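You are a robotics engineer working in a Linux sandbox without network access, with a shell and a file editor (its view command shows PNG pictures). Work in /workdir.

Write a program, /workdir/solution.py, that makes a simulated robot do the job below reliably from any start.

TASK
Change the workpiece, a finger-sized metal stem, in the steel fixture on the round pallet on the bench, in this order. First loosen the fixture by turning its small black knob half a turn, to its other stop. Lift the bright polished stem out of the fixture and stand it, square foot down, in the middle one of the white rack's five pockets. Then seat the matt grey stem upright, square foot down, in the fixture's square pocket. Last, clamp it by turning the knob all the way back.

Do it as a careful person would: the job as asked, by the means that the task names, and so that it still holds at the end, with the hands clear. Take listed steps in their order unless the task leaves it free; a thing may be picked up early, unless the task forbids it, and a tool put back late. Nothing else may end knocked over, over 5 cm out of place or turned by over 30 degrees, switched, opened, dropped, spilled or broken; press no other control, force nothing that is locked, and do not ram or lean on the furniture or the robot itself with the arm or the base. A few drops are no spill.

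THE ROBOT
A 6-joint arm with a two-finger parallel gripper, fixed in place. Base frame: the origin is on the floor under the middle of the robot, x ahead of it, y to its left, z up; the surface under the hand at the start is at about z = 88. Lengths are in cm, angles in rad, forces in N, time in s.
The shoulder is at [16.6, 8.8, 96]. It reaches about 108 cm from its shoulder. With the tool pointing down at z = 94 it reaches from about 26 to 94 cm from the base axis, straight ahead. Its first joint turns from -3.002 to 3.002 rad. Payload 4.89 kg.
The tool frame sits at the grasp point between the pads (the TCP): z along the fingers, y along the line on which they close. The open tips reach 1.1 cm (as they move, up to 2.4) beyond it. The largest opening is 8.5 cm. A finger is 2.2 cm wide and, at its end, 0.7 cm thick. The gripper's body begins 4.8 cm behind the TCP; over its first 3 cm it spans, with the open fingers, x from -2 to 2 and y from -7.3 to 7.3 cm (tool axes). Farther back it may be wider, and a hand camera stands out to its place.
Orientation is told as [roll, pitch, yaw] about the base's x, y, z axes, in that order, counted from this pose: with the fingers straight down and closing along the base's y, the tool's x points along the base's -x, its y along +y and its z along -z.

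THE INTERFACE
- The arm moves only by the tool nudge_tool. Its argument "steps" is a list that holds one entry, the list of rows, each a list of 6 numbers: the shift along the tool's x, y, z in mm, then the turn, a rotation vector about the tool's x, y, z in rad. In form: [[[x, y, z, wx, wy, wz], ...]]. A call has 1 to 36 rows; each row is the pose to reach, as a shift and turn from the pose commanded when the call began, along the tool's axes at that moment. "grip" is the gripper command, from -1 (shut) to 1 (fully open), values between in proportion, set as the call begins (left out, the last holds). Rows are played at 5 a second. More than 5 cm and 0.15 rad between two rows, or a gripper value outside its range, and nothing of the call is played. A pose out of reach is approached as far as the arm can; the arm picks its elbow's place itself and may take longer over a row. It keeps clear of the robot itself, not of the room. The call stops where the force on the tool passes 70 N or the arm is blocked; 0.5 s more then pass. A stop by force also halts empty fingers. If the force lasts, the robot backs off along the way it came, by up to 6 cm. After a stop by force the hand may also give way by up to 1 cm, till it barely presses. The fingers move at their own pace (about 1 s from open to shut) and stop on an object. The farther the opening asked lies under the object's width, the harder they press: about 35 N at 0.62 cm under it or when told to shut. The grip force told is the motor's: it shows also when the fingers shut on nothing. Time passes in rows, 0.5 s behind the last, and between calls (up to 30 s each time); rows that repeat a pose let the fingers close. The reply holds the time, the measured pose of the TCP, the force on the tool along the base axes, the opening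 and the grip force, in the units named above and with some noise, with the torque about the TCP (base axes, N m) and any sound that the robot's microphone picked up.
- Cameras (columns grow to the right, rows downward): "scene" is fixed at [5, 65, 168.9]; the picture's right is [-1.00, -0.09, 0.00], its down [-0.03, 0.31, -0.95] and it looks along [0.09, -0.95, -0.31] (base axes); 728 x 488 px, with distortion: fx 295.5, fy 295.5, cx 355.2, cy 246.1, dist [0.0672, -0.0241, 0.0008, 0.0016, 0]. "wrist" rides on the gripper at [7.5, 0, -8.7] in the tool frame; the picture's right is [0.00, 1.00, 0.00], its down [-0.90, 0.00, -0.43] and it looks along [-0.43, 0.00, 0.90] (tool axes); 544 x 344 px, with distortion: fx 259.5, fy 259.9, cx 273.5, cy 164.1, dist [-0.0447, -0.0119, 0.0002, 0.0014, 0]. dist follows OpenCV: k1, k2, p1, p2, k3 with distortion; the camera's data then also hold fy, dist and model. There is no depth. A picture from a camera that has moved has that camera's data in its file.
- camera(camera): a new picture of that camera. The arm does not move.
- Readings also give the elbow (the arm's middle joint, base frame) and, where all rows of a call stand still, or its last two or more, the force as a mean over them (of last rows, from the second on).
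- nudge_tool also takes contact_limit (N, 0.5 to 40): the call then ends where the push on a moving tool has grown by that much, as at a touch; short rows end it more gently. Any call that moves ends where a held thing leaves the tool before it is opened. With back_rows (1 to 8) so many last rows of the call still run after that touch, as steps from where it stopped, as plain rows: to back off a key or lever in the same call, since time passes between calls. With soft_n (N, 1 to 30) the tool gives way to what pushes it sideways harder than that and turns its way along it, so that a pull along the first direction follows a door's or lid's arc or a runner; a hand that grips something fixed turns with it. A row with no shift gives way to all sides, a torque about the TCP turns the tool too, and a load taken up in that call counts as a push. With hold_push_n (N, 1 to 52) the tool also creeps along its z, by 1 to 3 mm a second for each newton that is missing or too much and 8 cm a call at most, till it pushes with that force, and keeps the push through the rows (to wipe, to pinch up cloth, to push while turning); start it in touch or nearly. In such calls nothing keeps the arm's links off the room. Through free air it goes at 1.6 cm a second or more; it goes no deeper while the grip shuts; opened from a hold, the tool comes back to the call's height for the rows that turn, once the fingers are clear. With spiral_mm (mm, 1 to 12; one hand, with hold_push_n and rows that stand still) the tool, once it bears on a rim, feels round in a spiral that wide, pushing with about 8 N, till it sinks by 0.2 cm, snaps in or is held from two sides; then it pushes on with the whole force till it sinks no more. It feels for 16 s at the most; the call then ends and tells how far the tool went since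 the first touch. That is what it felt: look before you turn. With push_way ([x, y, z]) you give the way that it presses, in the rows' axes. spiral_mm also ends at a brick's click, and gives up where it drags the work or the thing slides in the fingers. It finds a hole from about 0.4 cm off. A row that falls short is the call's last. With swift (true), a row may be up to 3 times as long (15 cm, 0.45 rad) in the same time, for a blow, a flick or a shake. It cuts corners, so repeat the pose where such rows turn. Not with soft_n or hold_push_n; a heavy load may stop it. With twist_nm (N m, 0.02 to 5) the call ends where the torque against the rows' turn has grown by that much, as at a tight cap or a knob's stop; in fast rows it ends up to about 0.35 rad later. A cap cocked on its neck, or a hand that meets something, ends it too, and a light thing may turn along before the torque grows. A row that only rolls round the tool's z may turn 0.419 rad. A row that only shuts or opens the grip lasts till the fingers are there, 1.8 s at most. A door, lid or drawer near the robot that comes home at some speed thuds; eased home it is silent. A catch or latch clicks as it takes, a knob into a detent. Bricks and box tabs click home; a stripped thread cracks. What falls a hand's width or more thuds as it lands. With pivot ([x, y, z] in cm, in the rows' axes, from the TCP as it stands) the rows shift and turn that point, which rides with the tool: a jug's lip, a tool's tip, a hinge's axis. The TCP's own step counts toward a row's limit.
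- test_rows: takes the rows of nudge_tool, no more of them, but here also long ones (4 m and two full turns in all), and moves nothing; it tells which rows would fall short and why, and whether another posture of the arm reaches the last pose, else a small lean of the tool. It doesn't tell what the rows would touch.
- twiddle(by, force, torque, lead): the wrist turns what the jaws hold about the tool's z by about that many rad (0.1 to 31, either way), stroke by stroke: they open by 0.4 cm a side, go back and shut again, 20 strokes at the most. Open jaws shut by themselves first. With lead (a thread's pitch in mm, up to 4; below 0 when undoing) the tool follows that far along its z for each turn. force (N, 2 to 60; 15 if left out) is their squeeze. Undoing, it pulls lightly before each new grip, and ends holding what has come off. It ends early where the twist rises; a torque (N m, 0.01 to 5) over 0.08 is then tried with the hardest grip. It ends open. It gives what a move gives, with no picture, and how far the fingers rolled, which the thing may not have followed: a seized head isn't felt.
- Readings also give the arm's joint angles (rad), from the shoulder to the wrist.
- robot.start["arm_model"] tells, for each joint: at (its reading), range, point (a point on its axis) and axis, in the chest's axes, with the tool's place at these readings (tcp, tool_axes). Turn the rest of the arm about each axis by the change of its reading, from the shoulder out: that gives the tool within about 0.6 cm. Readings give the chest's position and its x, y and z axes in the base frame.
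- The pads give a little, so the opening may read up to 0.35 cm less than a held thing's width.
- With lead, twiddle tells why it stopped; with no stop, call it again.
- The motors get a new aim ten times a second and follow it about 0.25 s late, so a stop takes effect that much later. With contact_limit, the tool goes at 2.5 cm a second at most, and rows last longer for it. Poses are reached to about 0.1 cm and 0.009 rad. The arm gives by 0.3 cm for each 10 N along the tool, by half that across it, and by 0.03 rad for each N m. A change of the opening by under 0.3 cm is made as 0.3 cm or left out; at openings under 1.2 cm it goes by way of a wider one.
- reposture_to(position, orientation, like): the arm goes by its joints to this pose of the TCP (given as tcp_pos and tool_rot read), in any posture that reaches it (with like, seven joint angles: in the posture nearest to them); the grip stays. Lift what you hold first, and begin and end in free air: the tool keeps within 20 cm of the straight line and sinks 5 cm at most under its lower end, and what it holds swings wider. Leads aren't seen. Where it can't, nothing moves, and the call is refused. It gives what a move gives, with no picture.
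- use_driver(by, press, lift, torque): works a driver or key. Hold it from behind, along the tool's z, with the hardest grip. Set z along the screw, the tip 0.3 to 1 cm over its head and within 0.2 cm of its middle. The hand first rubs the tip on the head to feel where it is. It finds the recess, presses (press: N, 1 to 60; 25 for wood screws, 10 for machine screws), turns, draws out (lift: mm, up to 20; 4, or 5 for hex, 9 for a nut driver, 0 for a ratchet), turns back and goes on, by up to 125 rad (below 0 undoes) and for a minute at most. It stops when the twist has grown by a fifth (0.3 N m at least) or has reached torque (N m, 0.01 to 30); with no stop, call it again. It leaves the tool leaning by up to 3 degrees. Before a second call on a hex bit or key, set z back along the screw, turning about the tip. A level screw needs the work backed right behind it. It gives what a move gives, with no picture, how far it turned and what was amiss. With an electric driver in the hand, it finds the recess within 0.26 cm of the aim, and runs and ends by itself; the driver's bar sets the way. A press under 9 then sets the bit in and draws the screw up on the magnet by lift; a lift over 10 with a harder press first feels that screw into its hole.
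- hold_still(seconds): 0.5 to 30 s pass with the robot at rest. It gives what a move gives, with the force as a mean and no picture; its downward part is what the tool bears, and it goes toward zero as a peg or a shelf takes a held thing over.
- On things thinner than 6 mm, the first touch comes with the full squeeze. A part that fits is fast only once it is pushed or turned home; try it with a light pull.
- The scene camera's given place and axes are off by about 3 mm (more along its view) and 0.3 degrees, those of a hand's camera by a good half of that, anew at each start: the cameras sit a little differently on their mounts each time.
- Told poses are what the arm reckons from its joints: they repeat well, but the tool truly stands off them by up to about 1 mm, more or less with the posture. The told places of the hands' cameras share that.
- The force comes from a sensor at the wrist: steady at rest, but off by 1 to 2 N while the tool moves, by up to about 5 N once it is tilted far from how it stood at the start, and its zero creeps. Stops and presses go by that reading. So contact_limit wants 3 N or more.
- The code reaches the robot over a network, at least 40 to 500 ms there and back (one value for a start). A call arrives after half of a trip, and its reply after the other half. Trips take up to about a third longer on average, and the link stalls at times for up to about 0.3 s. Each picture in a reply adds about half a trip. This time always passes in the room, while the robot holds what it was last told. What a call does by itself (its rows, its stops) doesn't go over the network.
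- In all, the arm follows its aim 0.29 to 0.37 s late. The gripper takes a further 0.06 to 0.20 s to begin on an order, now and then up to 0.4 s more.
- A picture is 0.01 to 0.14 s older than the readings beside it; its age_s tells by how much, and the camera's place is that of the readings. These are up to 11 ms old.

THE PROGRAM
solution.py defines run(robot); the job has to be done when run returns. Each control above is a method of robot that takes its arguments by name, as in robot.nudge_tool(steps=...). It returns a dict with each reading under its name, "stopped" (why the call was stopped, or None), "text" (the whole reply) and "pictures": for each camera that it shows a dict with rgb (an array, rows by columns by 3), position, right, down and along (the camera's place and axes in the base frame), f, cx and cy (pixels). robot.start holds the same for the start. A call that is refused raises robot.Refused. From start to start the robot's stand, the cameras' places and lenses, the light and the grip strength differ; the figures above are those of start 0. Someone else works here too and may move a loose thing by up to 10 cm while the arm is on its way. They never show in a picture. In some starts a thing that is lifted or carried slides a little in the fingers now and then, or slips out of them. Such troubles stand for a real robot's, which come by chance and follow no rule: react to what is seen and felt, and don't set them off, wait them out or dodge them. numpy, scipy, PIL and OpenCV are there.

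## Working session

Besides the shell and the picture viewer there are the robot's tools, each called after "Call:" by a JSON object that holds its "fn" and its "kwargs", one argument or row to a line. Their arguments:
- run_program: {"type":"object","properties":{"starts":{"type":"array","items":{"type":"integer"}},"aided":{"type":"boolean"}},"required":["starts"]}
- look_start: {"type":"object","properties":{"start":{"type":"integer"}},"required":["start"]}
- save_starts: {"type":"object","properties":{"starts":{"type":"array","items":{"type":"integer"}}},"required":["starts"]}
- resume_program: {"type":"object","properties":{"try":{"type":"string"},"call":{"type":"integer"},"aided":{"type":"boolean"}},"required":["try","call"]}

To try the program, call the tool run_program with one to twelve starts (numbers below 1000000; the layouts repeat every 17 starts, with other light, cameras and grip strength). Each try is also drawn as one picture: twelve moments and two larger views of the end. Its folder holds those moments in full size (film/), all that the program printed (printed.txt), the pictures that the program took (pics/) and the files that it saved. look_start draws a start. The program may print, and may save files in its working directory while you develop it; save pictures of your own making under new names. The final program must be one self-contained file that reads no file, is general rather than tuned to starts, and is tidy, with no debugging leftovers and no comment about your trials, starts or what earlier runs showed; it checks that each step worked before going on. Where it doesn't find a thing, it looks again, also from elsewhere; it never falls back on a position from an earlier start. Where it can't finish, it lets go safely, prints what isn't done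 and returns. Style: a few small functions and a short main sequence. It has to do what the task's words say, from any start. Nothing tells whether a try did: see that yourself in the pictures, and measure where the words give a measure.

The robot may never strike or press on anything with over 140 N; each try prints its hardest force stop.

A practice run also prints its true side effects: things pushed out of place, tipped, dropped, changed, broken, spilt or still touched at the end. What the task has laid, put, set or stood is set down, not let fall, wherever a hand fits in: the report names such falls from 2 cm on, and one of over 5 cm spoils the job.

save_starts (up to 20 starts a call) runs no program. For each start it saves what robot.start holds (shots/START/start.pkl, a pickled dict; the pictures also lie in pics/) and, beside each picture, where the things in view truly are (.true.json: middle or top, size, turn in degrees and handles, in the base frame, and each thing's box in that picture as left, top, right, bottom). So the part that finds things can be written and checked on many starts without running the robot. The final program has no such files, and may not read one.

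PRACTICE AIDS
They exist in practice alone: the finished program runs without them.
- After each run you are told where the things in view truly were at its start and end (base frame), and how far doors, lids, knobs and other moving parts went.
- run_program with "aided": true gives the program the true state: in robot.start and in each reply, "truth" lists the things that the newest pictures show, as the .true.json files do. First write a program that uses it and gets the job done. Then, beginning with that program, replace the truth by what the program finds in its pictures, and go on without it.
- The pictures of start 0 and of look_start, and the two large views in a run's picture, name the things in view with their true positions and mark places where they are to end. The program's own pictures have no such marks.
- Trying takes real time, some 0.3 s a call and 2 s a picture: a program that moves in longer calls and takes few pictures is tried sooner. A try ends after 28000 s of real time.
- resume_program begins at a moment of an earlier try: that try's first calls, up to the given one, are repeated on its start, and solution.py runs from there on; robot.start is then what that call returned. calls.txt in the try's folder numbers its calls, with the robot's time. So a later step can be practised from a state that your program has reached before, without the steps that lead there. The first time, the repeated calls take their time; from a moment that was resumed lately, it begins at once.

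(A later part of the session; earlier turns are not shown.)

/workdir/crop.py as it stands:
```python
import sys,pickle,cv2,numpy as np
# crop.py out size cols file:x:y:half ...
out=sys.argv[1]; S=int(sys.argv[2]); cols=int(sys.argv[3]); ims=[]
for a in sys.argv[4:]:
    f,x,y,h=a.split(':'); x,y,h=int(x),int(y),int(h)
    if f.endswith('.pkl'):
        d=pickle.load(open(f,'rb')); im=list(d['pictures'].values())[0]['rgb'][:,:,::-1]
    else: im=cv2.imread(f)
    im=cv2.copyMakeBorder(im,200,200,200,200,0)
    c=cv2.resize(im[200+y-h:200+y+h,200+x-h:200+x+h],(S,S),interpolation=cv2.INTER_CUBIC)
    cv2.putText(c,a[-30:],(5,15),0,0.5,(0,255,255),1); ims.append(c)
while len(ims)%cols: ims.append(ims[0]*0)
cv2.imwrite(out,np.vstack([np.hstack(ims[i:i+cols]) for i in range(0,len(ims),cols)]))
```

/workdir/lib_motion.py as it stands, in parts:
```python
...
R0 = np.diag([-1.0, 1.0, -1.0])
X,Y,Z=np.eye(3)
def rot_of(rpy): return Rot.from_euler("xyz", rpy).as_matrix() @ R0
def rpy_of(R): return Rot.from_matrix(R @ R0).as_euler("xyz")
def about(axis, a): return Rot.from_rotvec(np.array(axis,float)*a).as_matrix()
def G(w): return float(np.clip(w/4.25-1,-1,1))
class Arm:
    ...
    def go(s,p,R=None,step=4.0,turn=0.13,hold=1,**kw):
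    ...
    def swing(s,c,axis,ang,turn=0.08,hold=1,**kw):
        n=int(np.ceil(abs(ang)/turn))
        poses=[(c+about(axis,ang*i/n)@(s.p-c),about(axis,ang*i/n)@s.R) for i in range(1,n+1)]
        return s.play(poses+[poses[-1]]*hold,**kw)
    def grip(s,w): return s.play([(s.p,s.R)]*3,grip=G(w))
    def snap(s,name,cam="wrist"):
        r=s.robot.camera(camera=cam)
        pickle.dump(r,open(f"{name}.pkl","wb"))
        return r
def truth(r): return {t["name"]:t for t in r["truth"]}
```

View /workdir/tmp/c1.png

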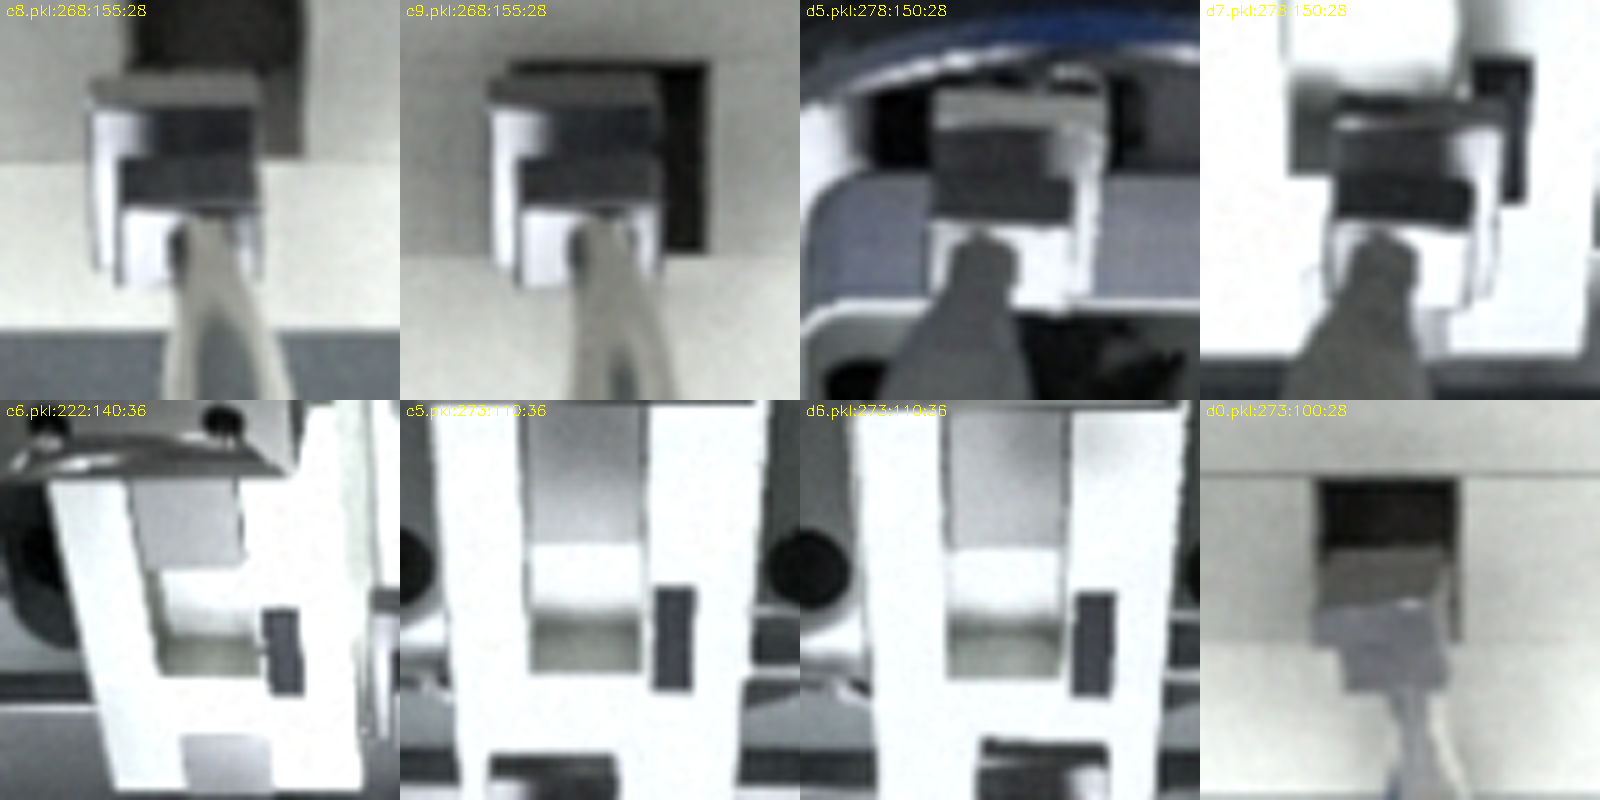

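```bash
cd /workdir; cat lib_motion.py > solution.py; cat >> solution.py <<'EOF'
def tr(r,tag):
    T=truth(r)
    print("TR",tag,r["t"],r["tcp_pos"],"w",r["gripper_width"],r["grasp_force"]," | ".join(f"{n}:{t['centre']} {t.get('yaw','')} {t.get('tilt','')} {t.get('now','')}" for n,t in T.items() if n in("bright stem","matt stem","fixture knob","raw rack","finished rack","fixture pallet")))
    return T
def knob(a,c,sgn,tag):
    a.go([a.p[0],a.p[1],max(a.p[2],114)])
    a.go(c+[0,0,11],R0,grip=G(3.5))
    a.go(c+[0,0,1.9],step=1,contact_limit=5)
    th=0.42
    a.swing(c,X,sgn*th)
    for k in range(4):
        a.grip(2.4 if k==3 else 2.0)
        l=a.swing(c,X,-2*sgn*th,turn=0.07)
        a.grip(3.5)
        if k<3: a.swing(c,X,2*sgn*th,turn=0.12)
    a.swing(c,X,-rpy_of(a.R)[0])
    a.go(c+[0,0,11],R0)
    tr(a.snap("k"+tag),"knob")
def move(a,foot,side,dst,tag):
    Rt=about(X,side*0.065)@about(Y,-0.26)@R0
    off=np.array([0,0.38*side,0])+about(X,side*0.065)@np.array([-0.1*side,0,6.3])
    a.go([a.p[0],a.p[1],max(a.p[2],113)])
    a.go(np.r_[(foot+off)[:2],113],Rt,grip=G(3.5))
    a.go(foot+off+[0,0,5]); tr(a.snap(tag+"0"),tag+"0")
    a.go(foot+off,step=1,contact_limit=5); a.snap(tag+"1")
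    a.grip(0); tr(a.snap(tag+"2"),tag+"2")
    a.go(foot+off+[0,0,3],step=0.5,contact_limit=10); tr(a.snap(tag+"3"),tag+"3")
    a.go(np.r_[a.p[:2],112.5])
    a.go(np.r_[(dst+off)[:2],112.5]); tr(a.snap(tag+"4"),tag+"4")
    a.go(dst+off+[0,0,2.5]); tr(a.snap(tag+"5"),tag+"5")
    a.go(dst+off+[0,0,-0.3],step=0.2,contact_limit=4); tr(a.snap(tag+"6"),tag+"6")
    a.grip(3.5)
    a.go(a.p+[0,0,6]); tr(a.snap(tag+"7"),tag+"7")
def run(robot):
    a=Arm(robot)
    T=tr(robot.start,"start")
    y=T["finished rack third pocket"]["top"][1]
    a.go([55,y,122],R0)
    T=tr(a.snap("o"),"over")
    c=np.array(T["fixture knob"]["handles"][0])
    knob(a,c,1,"a")
    a.go([60,y,122],R0)
    T=tr(a.snap("o2"),"over")
    move(a,np.array(T["fixture pocket"]["top"])+[0.05,0,0],1,np.array(T["finished rack third pocket"]["top"]),"b")
    a.go([60,y,122],R0)
    T=tr(a.snap("o3"),"over")
    move(a,np.array(T["matt stem"]["centre"])+[0.1,0.1,-3.8],-1,np.array(T["fixture pocket"]["top"])+[-0.2,0,0],"m")
    knob(a,c,-1,"b")
EOF
```

```text
(no output)
```

Call:
{"fn": "run_program", "kwargs": {
  "starts": [2,3,4,5],
  "aided": true
}}

```text
start 2: the program crashed; ended at 3 s after 2 calls; force stops 0; side effects: none; picture: runs/006_start2/film.png
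truly, at the start (base frame, cm): fixture knob middle [80.7, 6.6, 102.6], turned to -0.0 degrees (shut 0.0, open 180.0); bright stem middle [89.2, 6.7, 104.9], turned 90.0 degrees; finished rack third pocket top [58.5, 5.0, 88.8], turned -90.0 degrees; matt stem middle [68.4, 4.9, 92.6], turned -90.0 degrees; fixture pocket top [89.0, 6.6, 101.0], turned 90.0 degrees
truly, at the end (base frame, cm): fixture knob middle [80.7, 6.6, 102.6], turned to -0.0 degrees (shut 0.0, open 180.0); bright stem middle [89.2, 6.7, 104.9], turned 90.0 degrees; finished rack third pocket top [58.5, 5.0, 88.8], turned -90.0 degrees; matt stem middle [68.4, 4.9, 92.6], turned -90.0 degrees; fixture pocket top [89.0, 6.6, 101.0], turned 90.0 degrees; finished rack middle [58.5, 5.0, 89.2], turned -90.0 degrees; raw rack middle [68.5, 5.0, 89.2], turned -90.0 degrees; gauge pin middle [62.0, 23.0, 91.8], turned -90.0 degrees; gauge pin middle [62.0, 27.0, 91.8], turned -90.0 degrees; gauge pin middle [62.0, 31.0, 91.8], turned -90.0 degrees; fixture pallet middle [85.0, 7.0, 96.6], turned 90.0 degrees; pin holder middle [62.0, 29.0, 89.4], turned -90.0 degrees; digital scale middle [65.3, -18.0, 88.9], turned -90.0 degrees; digital scale tare button middle [56.7, -23.5, 89.9], slid to -0.0 (shut 0.0, open 0.2); gauge pin middle [62.0, 35.0, 91.8], turned -90.0 degrees
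truly, parts that move: fixture knob turns from 0 (shut) to 180 (open) degrees: -0 at the start, -0 to -0 on the way, -0 at the end; digital scale tare button slides from 0 (shut) to 2 (open) mm: -0 at the start, -0 to -0 on the way, -0 at the end
TR start 0.0 [31.68, 22.45, 136.56] w 8.51 0.2 fixture knob:[80.7, 6.6, 102.6]   -0.0 | bright stem:[89.2, 6.7, 104.9] 90.0 0  | matt stem:[68.4, 4.9, 92.6] -90.0 0 
t 2.7 go [ 55.   5. 122.] [0. 0. 0.] {} -> [55.0, 4.94, 121.95] [0.002, 0.0, 0.0] F [-0.2, 0.2, 0.5] M [-0.02, -0.03, 0.01] w 8.51 0.1 None
Traceback (most recent call last):
  File "solution.py", line 82, in run
    T=tr(a.snap("o"),"over")
  File "solution.py", line 46, in tr
    print("TR",tag,r["t"],r["tcp_pos"],"w",r["gripper_width"],r["grasp_force"]," | ".join(f"{n}:{t['centre']} {t.get('yaw','')} {t.get('tilt','')} {t.get('now','')}" for n,t in T.items() if n in("bright stem","matt stem","fixture knob","raw rack","finished rack","fixture pallet")))
                   ~^^^^^
KeyError: 't'

start 3: the program crashed; ended at 3 s after 2 calls; force stops 0; side effects: none; picture: runs/006_start3/film.png
truly, at the start (base frame, cm): fixture knob middle [80.7, 11.6, 102.6], turned to -0.0 degrees (shut 0.0, open 180.0); bright stem middle [89.2, 11.7, 104.9], turned 90.0 degrees; finished rack third pocket top [58.5, 10.0, 88.8], turned -90.0 degrees; matt stem middle [68.4, 9.9, 92.6], turned -90.0 degrees; fixture pocket top [89.0, 11.6, 101.0], turned 90.0 degrees; gauge pin middle [62.0, 28.0, 91.8], turned -90.0 degrees; gauge pin middle [62.0, 32.0, 91.8], turned -90.0 degrees; gauge pin middle [62.0, 36.0, 91.8], turned -90.0 degrees; gauge pin middle [62.0, 40.0, 91.8], turned -90.0 degrees; pin holder middle [62.0, 34.0, 89.4], turned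 -90.0 degrees; finished rack middle [58.5, 10.0, 89.2], turned -90.0 degrees
truly, at the end (base frame, cm): fixture knob middle [80.7, 11.6, 102.6], turned to -0.0 degrees (shut 0.0, open 180.0); bright stem middle [89.2, 11.7, 104.9], turned 90.0 degrees; finished rack third pocket top [58.5, 10.0, 88.8], turned -90.0 degrees; matt stem middle [68.4, 9.9, 92.6], turned -90.0 degrees; fixture pocket top [89.0, 11.6, 101.0], turned 90.0 degrees; finished rack middle [58.5, 10.0, 89.2], turned -90.0 degrees; raw rack middle [68.5, 10.0, 89.2], turned -90.0 degrees; gauge pin middle [62.0, 28.0, 91.8], turned -90.0 degrees; gauge pin middle [62.0, 32.0, 91.8], turned -90.0 degrees; gauge pin middle [62.0, 36.0, 91.8], turned -90.0 degrees; fixture pallet middle [85.0, 12.0, 96.6], turned 90.0 degrees; pin holder middle [62.0, 34.0, 89.4], turned -90.0 degrees; digital scale middle [65.3, -13.0, 88.9], turned -90.0 degrees; digital scale tare button middle [56.7, -18.5, 89.9], slid to -0.0 (shut 0.0, open 0.2); gauge pin middle [62.0, 40.0, 91.8], turned -90.0 degrees
truly, parts that move: fixture knob turns from 0 (shut) to 180 (open) degrees: -0 at the start, -0 to -0 on the way, -0 at the end; digital scale tare button slides from 0 (shut) to 2 (open) mm: -0 at the start, -0 to -0 on the way, -0 at the end
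TR start 0.0 [38.47, 27.78, 124.55] w 8.51 0.0 fixture knob:[80.7, 11.6, 102.6]   -0.0 | bright stem:[89.2, 11.7, 104.9] 90.0 0  | matt stem:[68.4, 9.9, 92.6] -90.0 0  | finished rack:[58.5, 10.0, 89.2] -90.0 0 
t 2.4 go [ 55.  10. 122.] [0. 0. 0.] {} -> [54.95, 9.98, 121.97] [0.003, -0.002, 0.0] F [-0.3, -0.1, 0.2] M [0.01, -0.02, 0.02] w 8.51 0.0 None
Traceback (most recent call last):
  File "solution.py", line 82, in run
    T=tr(a.snap("o"),"over")
  File "solution.py", line 46, in tr
    print("TR",tag,r["t"],r["tcp_pos"],"w",r["gripper_width"],r["grasp_force"]," | ".join(f"{n}:{t['centre']} {t.get('yaw','')} {t.get('tilt','')} {t.get('now','')}" for n,t in T.items() if n in("bright stem","matt stem","fixture knob","raw rack","finished rack","fixture pallet")))
                   ~^^^^^
KeyError: 't'

start 4: the program crashed; ended at 3 s after 2 calls; force stops 0; side effects: none; picture: runs/006_start4/film.png
truly, at the start (base frame, cm): fixture knob middle [80.7, 1.6, 102.6], turned to -0.0 degrees (shut 0.0, open 180.0); bright stem middle [89.2, 1.7, 104.9], turned 90.0 degrees; finished rack third pocket top [58.5, 0.0, 88.8], turned -90.0 degrees; matt stem middle [68.4, -0.1, 92.6], turned -90.0 degrees; fixture pocket top [89.0, 1.6, 101.0], turned 90.0 degrees; digital scale tare button middle [56.7, -28.5, 89.9], slid to -0.0 (shut 0.0, open 0.2); digital scale middle [65.3, -23.0, 88.9], turned -90.0 degrees; ink pad middle [60.5, -41.0, 88.6], turned -92.0 degrees
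truly, at the end (base frame, cm): fixture knob middle [80.7, 1.6, 102.6], turned to -0.0 degrees (shut 0.0, open 180.0); bright stem middle [89.2, 1.7, 104.9], turned 90.0 degrees; finished rack third pocket top [58.5, 0.0, 88.8], turned -90.0 degrees; matt stem middle [68.4, -0.1, 92.6], turned -90.0 degrees; fixture pocket top [89.0, 1.6, 101.0], turned 90.0 degrees; finished rack middle [58.5, 0.0, 89.2], turned -90.0 degrees; raw rack middle [68.5, 0.0, 89.2], turned -90.0 degrees; gauge pin middle [62.0, 18.0, 91.8], turned -90.0 degrees; gauge pin middle [62.0, 22.0, 91.8], turned -90.0 degrees; gauge pin middle [62.0, 26.0, 91.8], turned -90.0 degrees; fixture pallet middle [85.0, 2.0, 96.6], turned 90.0 degrees; pin holder middle [62.0, 24.0, 89.4], turned -90.0 degrees; digital scale middle [65.3, -23.0, 88.9], turned -90.0 degrees; digital scale tare button middle [56.7, -28.5, 89.9], slid to -0.0 (shut 0.0, open 0.2); gauge pin middle [62.0, 30.0, 91.8], turned -90.0 degrees
truly, parts that move: fixture knob turns from 0 (shut) to 180 (open) degrees: -0 at the start, -0 to -0 on the way, -0 at the end; digital scale tare button slides from 0 (shut) to 2 (open) mm: -0 at the start, -0 to -0 on the way, -0 at the end
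TR start 0.0 [43.24, -24.02, 124.54] w 8.53 0.1 fixture knob:[80.7, 1.6, 102.6]   -0.0 | bright stem:[89.2, 1.7, 104.9] 90.0 0  | matt stem:[68.4, -0.1, 92.6] -90.0 0 
t 2.3 go [ 55.   0. 122.] [0. 0. 0.] {} -> [55.01, 0.05, 122.0] [0.0, 0.002, 0.0] F [-0.4, -0.3, -0.2] M [0.01, -0.08, 0.0] w 8.53 0.1 None
Traceback (most recent call last):
  File "solution.py", line 82, in run
    T=tr(a.snap("o"),"over")
  File "solution.py", line 46, in tr
    print("TR",tag,r["t"],r["tcp_pos"],"w",r["gripper_width"],r["grasp_force"]," | ".join(f"{n}:{t['centre']} {t.get('yaw','')} {t.get('tilt','')} {t.get('now','')}" for n,t in T.items() if n in("bright stem","matt stem","fixture knob","raw rack","finished rack","fixture pallet")))
                   ~^^^^^
KeyError: 't'

start 5: the program crashed; ended at 2 s after 2 calls; force stops 0; side effects: none; picture: runs/006_start5/film.png
truly, at the start (base frame, cm): fixture knob middle [80.7, 6.6, 102.6], turned to -0.0 degrees (shut 0.0, open 180.0); bright stem middle [89.2, 6.7, 104.9], turned 90.0 degrees; finished rack third pocket top [58.5, 5.0, 88.8], turned -90.0 degrees; matt stem middle [68.4, 4.9, 92.6], turned -90.0 degrees; fixture pocket top [89.0, 6.6, 101.0], turned 90.0 degrees; gauge pin middle [62.0, 23.0, 91.8], turned -90.0 degrees; finished rack middle [58.5, 5.0, 89.2], turned -90.0 degrees; gauge pin middle [62.0, 27.0, 91.8], turned -90.0 degrees; gauge pin middle [62.0, 31.0, 91.8], turned -90.0 degrees; pin holder middle [62.0, 29.0, 89.4], turned -90.0 degrees
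truly, at the end (base frame, cm): fixture knob middle [80.7, 6.6, 102.6], turned to -0.0 degrees (shut 0.0, open 180.0); bright stem middle [89.2, 6.7, 104.9], turned 90.0 degrees; finished rack third pocket top [58.5, 5.0, 88.8], turned -90.0 degrees; matt stem middle [68.4, 4.9, 92.6], turned -90.0 degrees; fixture pocket top [89.0, 6.6, 101.0], turned 90.0 degrees; finished rack middle [58.5, 5.0, 89.2], turned -90.0 degrees; raw rack middle [68.5, 5.0, 89.2], turned -90.0 degrees; gauge pin middle [62.0, 23.0, 91.8], turned -90.0 degrees; gauge pin middle [62.0, 27.0, 91.8], turned -90.0 degrees; gauge pin middle [62.0, 31.0, 91.8], turned -90.0 degrees; fixture pallet middle [85.0, 7.0, 96.6], turned 90.0 degrees; pin holder middle [62.0, 29.0, 89.4], turned -90.0 degrees; digital scale middle [65.3, -18.0, 88.9], turned -90.0 degrees; digital scale tare button middle [56.7, -23.5, 89.9], slid to -0.0 (shut 0.0, open 0.2); gauge pin middle [62.0, 35.0, 91.8], turned -90.0 degrees
truly, parts that move: fixture knob turns from 0 (shut) to 180 (open) degrees: -0 at the start, -0 to -0 on the way, -0 at the end; digital scale tare button slides from 0 (shut) to 2 (open) mm: -0 at the start, -0 to -0 on the way, -0 at the end
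TR start 0.0 [44.38, 11.95, 126.87] w 8.53 0.1 fixture knob:[80.7, 6.6, 102.6]   -0.0 | bright stem:[89.2, 6.7, 104.9] 90.0 0  | matt stem:[68.4, 4.9, 92.6] -90.0 0  | finished rack:[58.5, 5.0, 89.2] -90.0 0 
t 1.7 go [ 55.   5. 122.] [0. 0. 0.] {} -> [55.03, 5.0, 121.95] [-0.002, 0.0, 0.0] F [-0.3, 0.4, 0.4] M [-0.08, -0.05, 0.01] w 8.53 0.0 None
Traceback (most recent call last):
  File "solution.py", line 82, in run
    T=tr(a.snap("o"),"over")
  File "solution.py", line 46, in tr
    print("TR",tag,r["t"],r["tcp_pos"],"w",r["gripper_width"],r["grasp_force"]," | ".join(f"{n}:{t['centre']} {t.get('yaw','')} {t.get('tilt','')} {t.get('now','')}" for n,t in T.items() if n in("bright stem","matt stem","fixture knob","raw rack","finished rack","fixture pallet")))
                   ~^^^^^
KeyError: 't'
```

```bash
cd /workdir; python3 - <<'EOF'
for f in ['lib_motion.py','solution.py']:
    s=open(f).read()
    s=s.replace('''        pickle.dump(r,open(f"{name}.pkl","wb"))''','''        r={**s.last,**r}
        pickle.dump(r,open(f"{name}.pkl","wb"))''')
    s=s.replace('X,Y,Z=np.eye(3)','''X,Y,Z=np.eye(3)
import builtins
def print(*a):
    with open("log.txt","a") as f: builtins.print(*a,file=f)''')
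    open(f,'w').write(s)
EOF
```

```text
(no output)
```

Call:
{"fn": "run_program", "kwargs": {
  "starts": [2,3,4],
  "aided": true
}}

```text
start 2: the program ran to its end; ended at 149 s after 90 calls; force stops 0; side effects: none; picture: runs/007_start2/film.png
truly, at the start (base frame, cm): fixture knob middle [80.7, 6.6, 102.6], turned to -0.0 degrees (shut 0.0, open 180.0); bright stem middle [89.2, 6.7, 104.9], turned 90.0 degrees; finished rack third pocket top [58.5, 5.0, 88.8], turned -90.0 degrees; matt stem middle [68.4, 4.9, 92.6], turned -90.0 degrees; fixture pocket top [89.0, 6.6, 101.0], turned 90.0 degrees
truly, at the end (base frame, cm): fixture knob middle [80.7, 6.6, 102.6], turned to 0.0 degrees (shut 0.0, open 180.0); bright stem middle [61.9, 7.1, 91.1], turned -123.0 degrees; finished rack third pocket top [58.5, 5.0, 88.8], turned -90.0 degrees; matt stem middle [86.7, 5.8, 104.4], turned -76.0 degrees; fixture pocket top [89.0, 6.6, 101.0], turned 90.0 degrees; fixture jaw middle [87.2, 6.6, 101.7], slid to 0.0 (shut 0.0, open 0.5); fixture pallet middle [85.0, 7.0, 96.6], turned 90.0 degrees; raw rack middle [68.5, 5.0, 89.2], turned -90.0 degrees; finished rack middle [58.5, 5.0, 89.2], turned -90.0 degrees; gauge pin middle [62.0, 23.0, 91.8], turned -90.0 degrees; steel parts dish middle [93.0, -12.5, 90.1], turned -90.0 degrees; gauge pin middle [62.0, 27.0, 91.8], turned -90.0 degrees; oil pad tin middle [83.0, -21.5, 89.1], turned -90.0 degrees; digital scale middle [65.3, -18.0, 88.9], turned -90.0 degrees; pin holder middle [62.0, 29.0, 89.4], turned -90.0 degrees; oil dauber middle [95.0, -24.2, 91.4], turned -90.0 degrees
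truly, parts that move: fixture knob turns from 0 (shut) to 180 (open) degrees: -0 at the start, -0 to 180 on the way, 0 at the end; digital scale tare button slides from 0 (shut) to 2 (open) mm: -0 at the start, -0 to -0 on the way, -0 at the end; fixture jaw slides from 0 (shut) to 5 (open) mm: 5.2 at the start, 0 to 5.2 on the way, 0 at the end; start button slides from 0 (shut) to 4 (open) mm: -0 at the start, -0 to -0 on the way, -0 at the end; right bench drawer slides from 0 (shut) to 360 (open) mm: 0 at the start, 0 to 0 on the way, 0 at the end; chuck switch turns from 0 (shut) to 90 (open) degrees: 0 at the start, 0 to 0 on the way, 0 at the end

start 3: the program ran to its end; ended at 158 s after 90 calls; force stops 0; side effects: none; picture: runs/007_start3/film.png
truly, at the start (base frame, cm): fixture knob middle [80.7, 11.6, 102.6], turned to -0.0 degrees (shut 0.0, open 180.0); bright stem middle [89.2, 11.7, 104.9], turned 90.0 degrees; finished rack third pocket top [58.5, 10.0, 88.8], turned -90.0 degrees; matt stem middle [68.4, 9.9, 92.6], turned -90.0 degrees; fixture pocket top [89.0, 11.6, 101.0], turned 90.0 degrees; gauge pin middle [62.0, 28.0, 91.8], turned -90.0 degrees; gauge pin middle [62.0, 32.0, 91.8], turned -90.0 degrees; gauge pin middle [62.0, 36.0, 91.8], turned -90.0 degrees; gauge pin middle [62.0, 40.0, 91.8], turned -90.0 degrees; pin holder middle [62.0, 34.0, 89.4], turned -90.0 degrees; finished rack middle [58.5, 10.0, 89.2], turned -90.0 degrees
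truly, at the end (base frame, cm): fixture knob middle [80.7, 11.6, 102.6], turned to 0.0 degrees (shut 0.0, open 180.0); bright stem middle [58.7, 9.9, 92.6], turned 90.0 degrees; finished rack third pocket top [58.5, 10.0, 88.8], turned -90.0 degrees; matt stem middle [94.4, 2.7, 88.8], turned 51.0 degrees; fixture pocket top [89.0, 11.6, 101.0], turned 90.0 degrees; fixture jaw middle [87.2, 11.6, 101.7], slid to 0.0 (shut 0.0, open 0.5); fixture pallet middle [85.0, 12.0, 96.6], turned 90.0 degrees; raw rack middle [68.5, 10.0, 89.2], turned -90.0 degrees; finished rack middle [58.5, 10.0, 89.2], turned -90.0 degrees; gauge pin middle [62.0, 28.0, 91.8], turned -90.0 degrees; steel parts dish middle [93.0, -7.5, 90.1], turned -90.0 degrees; gauge pin middle [62.0, 32.0, 91.8], turned -90.0 degrees; oil pad tin middle [83.0, -16.5, 89.1], turned -90.0 degrees; gauge pin middle [62.0, 36.0, 91.8], turned -90.0 degrees; pin holder middle [62.0, 34.0, 89.4], turned -90.0 degrees; digital scale middle [65.3, -13.0, 88.9], turned -90.0 degrees
truly, parts that move: fixture knob turns from 0 (shut) to 180 (open) degrees: -0 at the start, -0 to 180 on the way, 0 at the end; digital scale tare button slides from 0 (shut) to 2 (open) mm: -0 at the start, -0 to -0 on the way, -0 at the end; fixture jaw slides from 0 (shut) to 5 (open) mm: 5.2 at the start, 0 to 5.2 on the way, 0 at the end; right bench drawer slides from 0 (shut) to 360 (open) mm: 0 at the start, 0 to 0 on the way, 0 at the end

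start 4: the program ran to its end; ended at 159 s after 90 calls; force stops 0; side effects: none; picture: runs/007_start4/film.png
truly, at the start (base frame, cm): fixture knob middle [80.7, 1.6, 102.6], turned to -0.0 degrees (shut 0.0, open 180.0); bright stem middle [89.2, 1.7, 104.9], turned 90.0 degrees; finished rack third pocket top [58.5, 0.0, 88.8], turned -90.0 degrees; matt stem middle [68.4, -0.1, 92.6], turned -90.0 degrees; fixture pocket top [89.0, 1.6, 101.0], turned 90.0 degrees; digital scale tare button middle [56.7, -28.5, 89.9], slid to -0.0 (shut 0.0, open 0.2); digital scale middle [65.3, -23.0, 88.9], turned -90.0 degrees; ink pad middle [60.5, -41.0, 88.6], turned -92.0 degrees
truly, at the end (base frame, cm): fixture knob middle [80.7, 1.6, 102.6], turned to 0.0 degrees (shut 0.0, open 180.0); bright stem middle [59.8, 1.0, 92.7], turned 96.0 degrees; finished rack third pocket top [58.5, 0.0, 88.8], turned -90.0 degrees; matt stem middle [97.0, -8.5, 89.0], turned 36.0 degrees; fixture pocket top [89.0, 1.6, 101.0], turned 90.0 degrees; fixture jaw middle [87.2, 1.6, 101.7], slid to 0.0 (shut 0.0, open 0.5); fixture pallet middle [85.0, 2.0, 96.6], turned 90.0 degrees; raw rack middle [68.5, 0.0, 89.2], turned -90.0 degrees; finished rack middle [58.5, 0.0, 89.2], turned -90.0 degrees; gauge pin middle [62.0, 18.0, 91.8], turned -90.0 degrees; steel parts dish middle [93.0, -17.5, 90.1], turned -90.0 degrees; gauge pin middle [62.0, 22.0, 91.8], turned -90.0 degrees; oil pad tin middle [83.0, -26.5, 89.1], turned -90.0 degrees; gauge pin middle [62.0, 26.0, 91.8], turned -90.0 degrees; digital scale middle [65.3, -23.0, 88.9], turned -90.0 degrees; pin holder middle [62.0, 24.0, 89.4], turned -90.0 degrees
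truly, parts that move: fixture knob turns from 0 (shut) to 180 (open) degrees: -0 at the start, -0 to 180 on the way, 0 at the end; digital scale tare button slides from 0 (shut) to 2 (open) mm: -0 at the start, -0 to -0 on the way, -0 at the end; fixture jaw slides from 0 (shut) to 5 (open) mm: 5.2 at the start, 0 to 5.2 on the way, 0 at the end; right bench drawer slides from 0 (shut) to 360 (open) mm: 0 at the start, 0 to 0 on the way, 0 at the end
```

```bash
cd /workdir/runs; for s in 2 3; do grep "^TR [bm]" 007_start$s/log.txt | sed 's/fixture knob[^|]*|//; s/| [a-z]* \(rack\|pallet\)[^|]*//g' | cut -c1-170; done; grep "grip': -1.0" 007*/log.txt | cut -c1-200;  grep -h "0.435" 007*/log.txt | head -3; cd 007_start2;  python3 ../../crop.py ../../tmp/c1.png 400 4 b1.pkl:273:184:70 b2.pkl:273:184:70 b5.pkl:273:184:70 b6.pkl:273:184:70 m1.pkl:273:184:70 m2.pkl:273:184:70 m5.pkl:273:184:70 m6.pkl:273:184:70
```

```text
TR b0 59.9 [88.93, 6.58, 112.24] w 3.56 0.0  bright stem:[89.2, 6.7, 104.9] 90.0 0  | matt stem:[68.4, 4.9, 92.6] -90.0 0  
TR b2 64.8 [88.93, 6.59, 107.27] w 1.29 19.9  bright stem:[89.2, 6.6, 104.9] 90.0 0  | matt stem:[68.4, 4.9, 92.6] -90.0 0  
TR b3 67.0 [88.96, 6.55, 110.25] w 1.29 20.2  bright stem:[89.2, 6.5, 107.9] 90.0 0  | matt stem:[68.4, 4.9, 92.6] -90.0 0  
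TR b4 70.6 [58.4, 4.97, 112.46] w 1.29 19.8  bright stem:[58.7, 4.9, 110.1] 90.0 0  | matt stem:[68.4, 4.9, 92.6] -90.0 0  
TR b5 72.3 [58.41, 4.94, 97.58] w 1.29 19.7  bright stem:[58.7, 4.9, 95.2] 90.0 0  | matt stem:[68.4, 4.9, 92.6] -90.0 0  
TR b6 74.4 [58.42, 4.94, 96.6] w 1.29 19.8  bright stem:[58.7, 4.9, 94.3] 90.0 0  | matt stem:[68.4, 4.9, 92.6] -90.0 0  
TR b7 77.6 [58.38, 4.94, 102.63] w 3.56 0.0  bright stem:[61.9, 7.1, 91.1] -122.0 92  | matt stem:[68.4, 4.9, 92.6] -90.0 0  
TR m0 84.0 [68.59, 5.07, 100.17] w 3.56 0.0  bright stem:[61.9, 7.1, 91.1] -123.0 92  | matt stem:[68.4, 4.9, 92.6] -90.0 0  
TR m2 88.9 [68.57, 5.08, 95.13] w 1.29 19.8  bright stem:[61.9, 7.1, 91.1] -125.0 92  | matt stem:[68.4, 5.1, 92.7] -90.0 0  
TR m3 91.1 [68.59, 5.1, 98.09] w 1.29 19.5  bright stem:[61.9, 7.1, 91.1] -123.0 92  | matt stem:[68.4, 5.1, 95.7] -90.0 0  
TR m4 94.9 [88.85, 6.79, 112.5] w 1.29 19.5  bright stem:[61.9, 7.1, 91.1] -123.0 92  | matt stem:[88.7, 6.8, 110.1] -90.0 0  
TR m5 96.1 [88.86, 6.79, 109.8] w 1.29 20.3  bright stem:[61.9, 7.1, 91.1] -123.0 92  | matt stem:[88.7, 6.8, 107.4] -90.0 0  
TR m6 98.4 [88.89, 6.78, 108.75] w 1.29 19.4  bright stem:[61.9, 7.1, 91.1] -123.0 92  | matt stem:[88.7, 6.8, 106.3] -90.0 0  
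TR m7 101.4 [88.85, 6.8, 114.7] w 3.56 0.1  bright stem:[61.9, 7.1, 91.1] -123.0 92  | matt stem:[86.7, 5.8, 104.4] -76.0 52  
TR b0 59.5 [88.94, 11.54, 112.31] w 3.53 0.1  bright stem:[89.2, 11.7, 104.9] 90.0 0  | matt stem:[68.4, 9.9, 92.6] -90.0 0  
TR b2 65.0 [88.96, 11.57, 107.33] w 1.28 41.3  bright stem:[89.2, 11.6, 104.9] 90.0 0  | matt stem:[68.4, 9.9, 92.6] -90.0 0  
TR b3 67.4 [88.91, 11.55, 110.3] w 1.28 40.6  bright stem:[89.2, 11.5, 107.9] 90.0 0  | matt stem:[68.4, 9.9, 92.6] -90.0 0  
TR b4 71.6 [58.35, 9.91, 112.46] w 1.28 40.6  bright stem:[58.6, 9.9, 110.0] 90.0 0  | matt stem:[68.4, 9.9, 92.6] -90.0 0  
TR b5 73.6 [58.36, 9.95, 97.6] w 1.28 41.3  bright stem:[58.6, 9.9, 95.2] 90.0 0  | matt stem:[68.4, 9.9, 92.6] -90.0 0  
TR b6 77.5 [58.43, 9.96, 95.07] w 1.28 40.9  bright stem:[58.7, 9.9, 92.7] 90.0 0  | matt stem:[68.4, 9.9, 92.6] -90.0 0  
TR b7 81.0 [58.43, 9.96, 101.05] w 3.53 0.1  bright stem:[58.7, 9.9, 92.6] 90.0 0  | matt stem:[68.4, 9.9, 92.6] -90.0 0  
TR m0 88.4 [68.6, 10.0, 100.08] w 3.53 0.0  bright stem:[58.7, 9.9, 92.6] 90.0 0  | matt stem:[68.4, 9.9, 92.6] -90.0 0  
TR m2 94.1 [68.58, 10.02, 95.03] w 1.28 40.9  bright stem:[58.7, 9.9, 92.6] 90.0 0  | matt stem:[68.4, 10.1, 92.7] -90.0 0  
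TR m3 96.5 [68.6, 10.01, 98.12] w 1.28 41.0  bright stem:[58.7, 9.9, 92.6] 90.0 0  | matt stem:[68.4, 10.1, 95.7] -90.0 0  
TR m4 100.7 [88.87, 11.62, 112.47] w 1.28 40.8  bright stem:[58.7, 9.9, 92.6] 90.0 0  | matt stem:[88.7, 11.7, 110.1] -90.0 0  
TR m5 102.1 [88.91, 11.62, 109.77] w 1.28 40.2  bright stem:[58.7, 9.9, 92.6] 90.0 0  | matt stem:[88.7, 11.7, 107.4] -90.0 0  
TR m6 105.0 [88.92, 11.61, 108.53] w 1.28 40.4  bright stem:[58.7, 9.9, 92.6] 90.0 0  | matt stem:[88.7, 11.7, 106.1] -90.0 0  
TR m7 108.4 [88.91, 11.65, 114.51] w 3.53 0.2  bright stem:[58.7, 9.9, 92.6] 90.0 0  | matt stem:[94.0, 3.6, 89.3] 129.0 94  
007_start2/log.txt:t 64.8 go [ 88.95   6.57 107.29] [ 0.067 -0.259 -0.017] {'grip': -1.0} -> [88.93, 6.59, 107.27] [0.07, -0.258, -0.021] F [-0.9, 1.6, -0.1] M [0.02, -0.12, 0.04] w 1.29 19.9 None
007_start2/log.txt:t 88.9 go [68.6   5.03 95.09] [-0.067 -0.259  0.017] {'grip': -1.0} -> [68.57, 5.08, 95.13] [-0.07, -0.258, 0.021] F [0.2, 0.6, 0.6] M [-0.15, 0.06, 0.01] w 1.29 19.8 None
007_start3/log.txt:t 65.0 go [ 88.95  11.57 107.29] [ 0.067 -0.259 -0.017] {'grip': -1.0} -> [88.96, 11.57, 107.33] [0.072, -0.26, -0.021] F [0.3, 1.8, 1.0] M [0.07, 0.07, -0.01] w 1.28 41.3 None
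007_start3/log.txt:t 94.1 go [68.6  10.03 95.09] [-0.067 -0.259  0.017] {'grip': -1.0} -> [68.58, 10.02, 95.03] [-0.066, -0.261, 0.014] F [-0.2, -0.7, 0.8] M [0.13, 0.0, 0.04] w 1.28 40.9 None
007_start4/log.txt:t 65.8 go [ 88.95   1.57 107.29] [ 0.067 -0.259 -0.017] {'grip': -1.0} -> [88.96, 1.57, 107.28] [0.072, -0.26, -0.014] F [-0.7, 2.5, 0.7] M [0.04, -0.05, -0.01] w 1.28 20.4 None
007_start4/log.txt:t 93.4 go [6.860e+01 3.000e-02 9.509e+01] [-0.067 -0.259  0.017] {'grip': -1.0} -> [68.57, 0.01, 95.11] [-0.07, -0.26, 0.012] F [-0.1, 0.0, 0.1] M [-0.01, -0.02, 0.01] w 1.28 20.7 N
t 42.5 go [ 80.4    5.83 104.33] [0.42 0.   0.  ] {'grip': -0.43529411764705883} -> [80.39, 5.8, 104.38] [0.42, -0.002, 0.002] F [-0.8, 0.4, -0.3] M [0.01, -0.13, -0.05] w 2.69 8.0 None
t 139.3 go [ 80.4    7.37 104.33] [-0.42  0.    0.  ] {'grip': -0.43529411764705883} -> [80.38, 7.33, 104.28] [-0.42, -0.002, 0.001] F [0.8, 0.9, 1.3] M [0.01, 0.12, 0.01] w 2.69 8.2 None
t 43.2 go [ 80.4   10.83 104.33] [0.42 0.   0.  ] {'grip': -0.43529411764705883} -> [80.37, 10.79, 104.32] [0.422, 0.0, -0.002] F [-0.2, 0.5, 0.8] M [-0.13, -0.03, 0.01] w 2.68 12.0 None
```

View /workdir/tmp/c1.png

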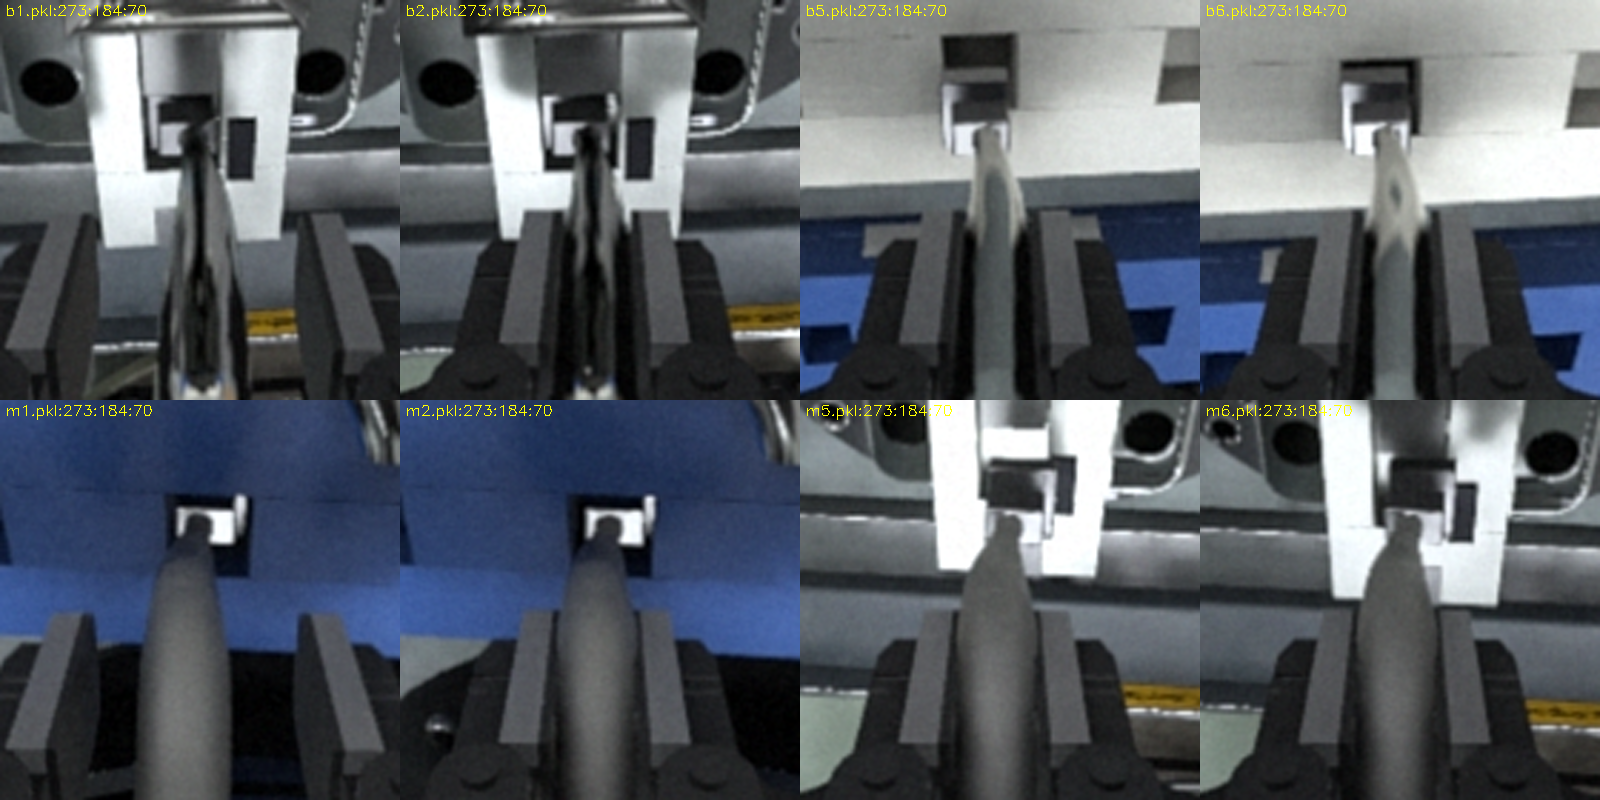

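```bash
cd /workdir; python3 - <<'EOF'
s=open('solution.py').read()
s=s.replace("0.38*side","0.54*side")
s=s.replace('''    a.go(dst+off+[0,0,-0.3],step=0.2,contact_limit=4); tr(a.snap(tag+"6"),tag+"6")
''','''    for dy in (0,0.12,-0.12,0.24,-0.24):
        a.go(dst+off+[0,dy,2.0])
        a.go(dst+off+[0,dy,-0.3],step=0.2,contact_limit=4)
        if a.p[2]<(dst+off)[2]+0.6: break
    tr(a.snap(tag+"6"),tag+"6 %.2f"%dy)
''')
s=s.replace('''a.go(foot+off,step=1,contact_limit=5); a.snap(tag+"1")''','''a.go(foot+off,step=1,contact_limit=5)''')
s=s.replace('''    y=T["finished rack third pocket"]["top"][1]
    a.go([55,y,122],R0)
''','''    a.go([60,5,124],R0)
''')
s=s.replace('''    knob(a,c,1,"a")
    a.go([60,y,122],R0)
''','''    y=c[1]-1.6
    def kview(n):
        a.go(c+[-3,0,9],about(Y,-0.5)@R0,grip=1.0); a.go(c+[-3,0,4.5],about(Y,-0.7)@R0); tr(a.snap(n),n); a.go(c+[-3,0,11],about(Y,-0.5)@R0)
    a.go(c+[2,0,15],R0); a.snap("f0")
    kview("k0")
    knob(a,c,1,"a")
    kview("k1")
    a.go([60,y,122],R0)
''')
s=s.replace('''    knob(a,c,-1,"b")
''','''    knob(a,c,-1,"b")
    kview("k2")
''')
s=s.replace('''    tr(a.snap("k"+tag),"knob")
''','')
s=s.replace('''    move(a,np.array(T["fixture pocket"]["top"])+[0.05''','''    a.go(np.array(T["finished rack third pocket"]["top"])+[0,0,14],about(Y,-0.26)@R0); T.update(tr(a.snap("w0"),"w0"))
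    move(a,np.array(T["fixture pocket"]["top"])+[0.05''')
s=s.replace('''    T=tr(a.snap("o3"),"over")
''','''    T=tr(a.snap("o3"),"over")
    a.go(c+[8.5,0,8],about(Y,-0.26)@R0) if 0 else None
    a.go(c+[8.5,0,11],about(Y,-0.26)@R0); a.go(c+[8.5,0,8]); a.snap("p0")
''')
open('solution.py','w').write(s)
EOF
```

```text
(no output)
```

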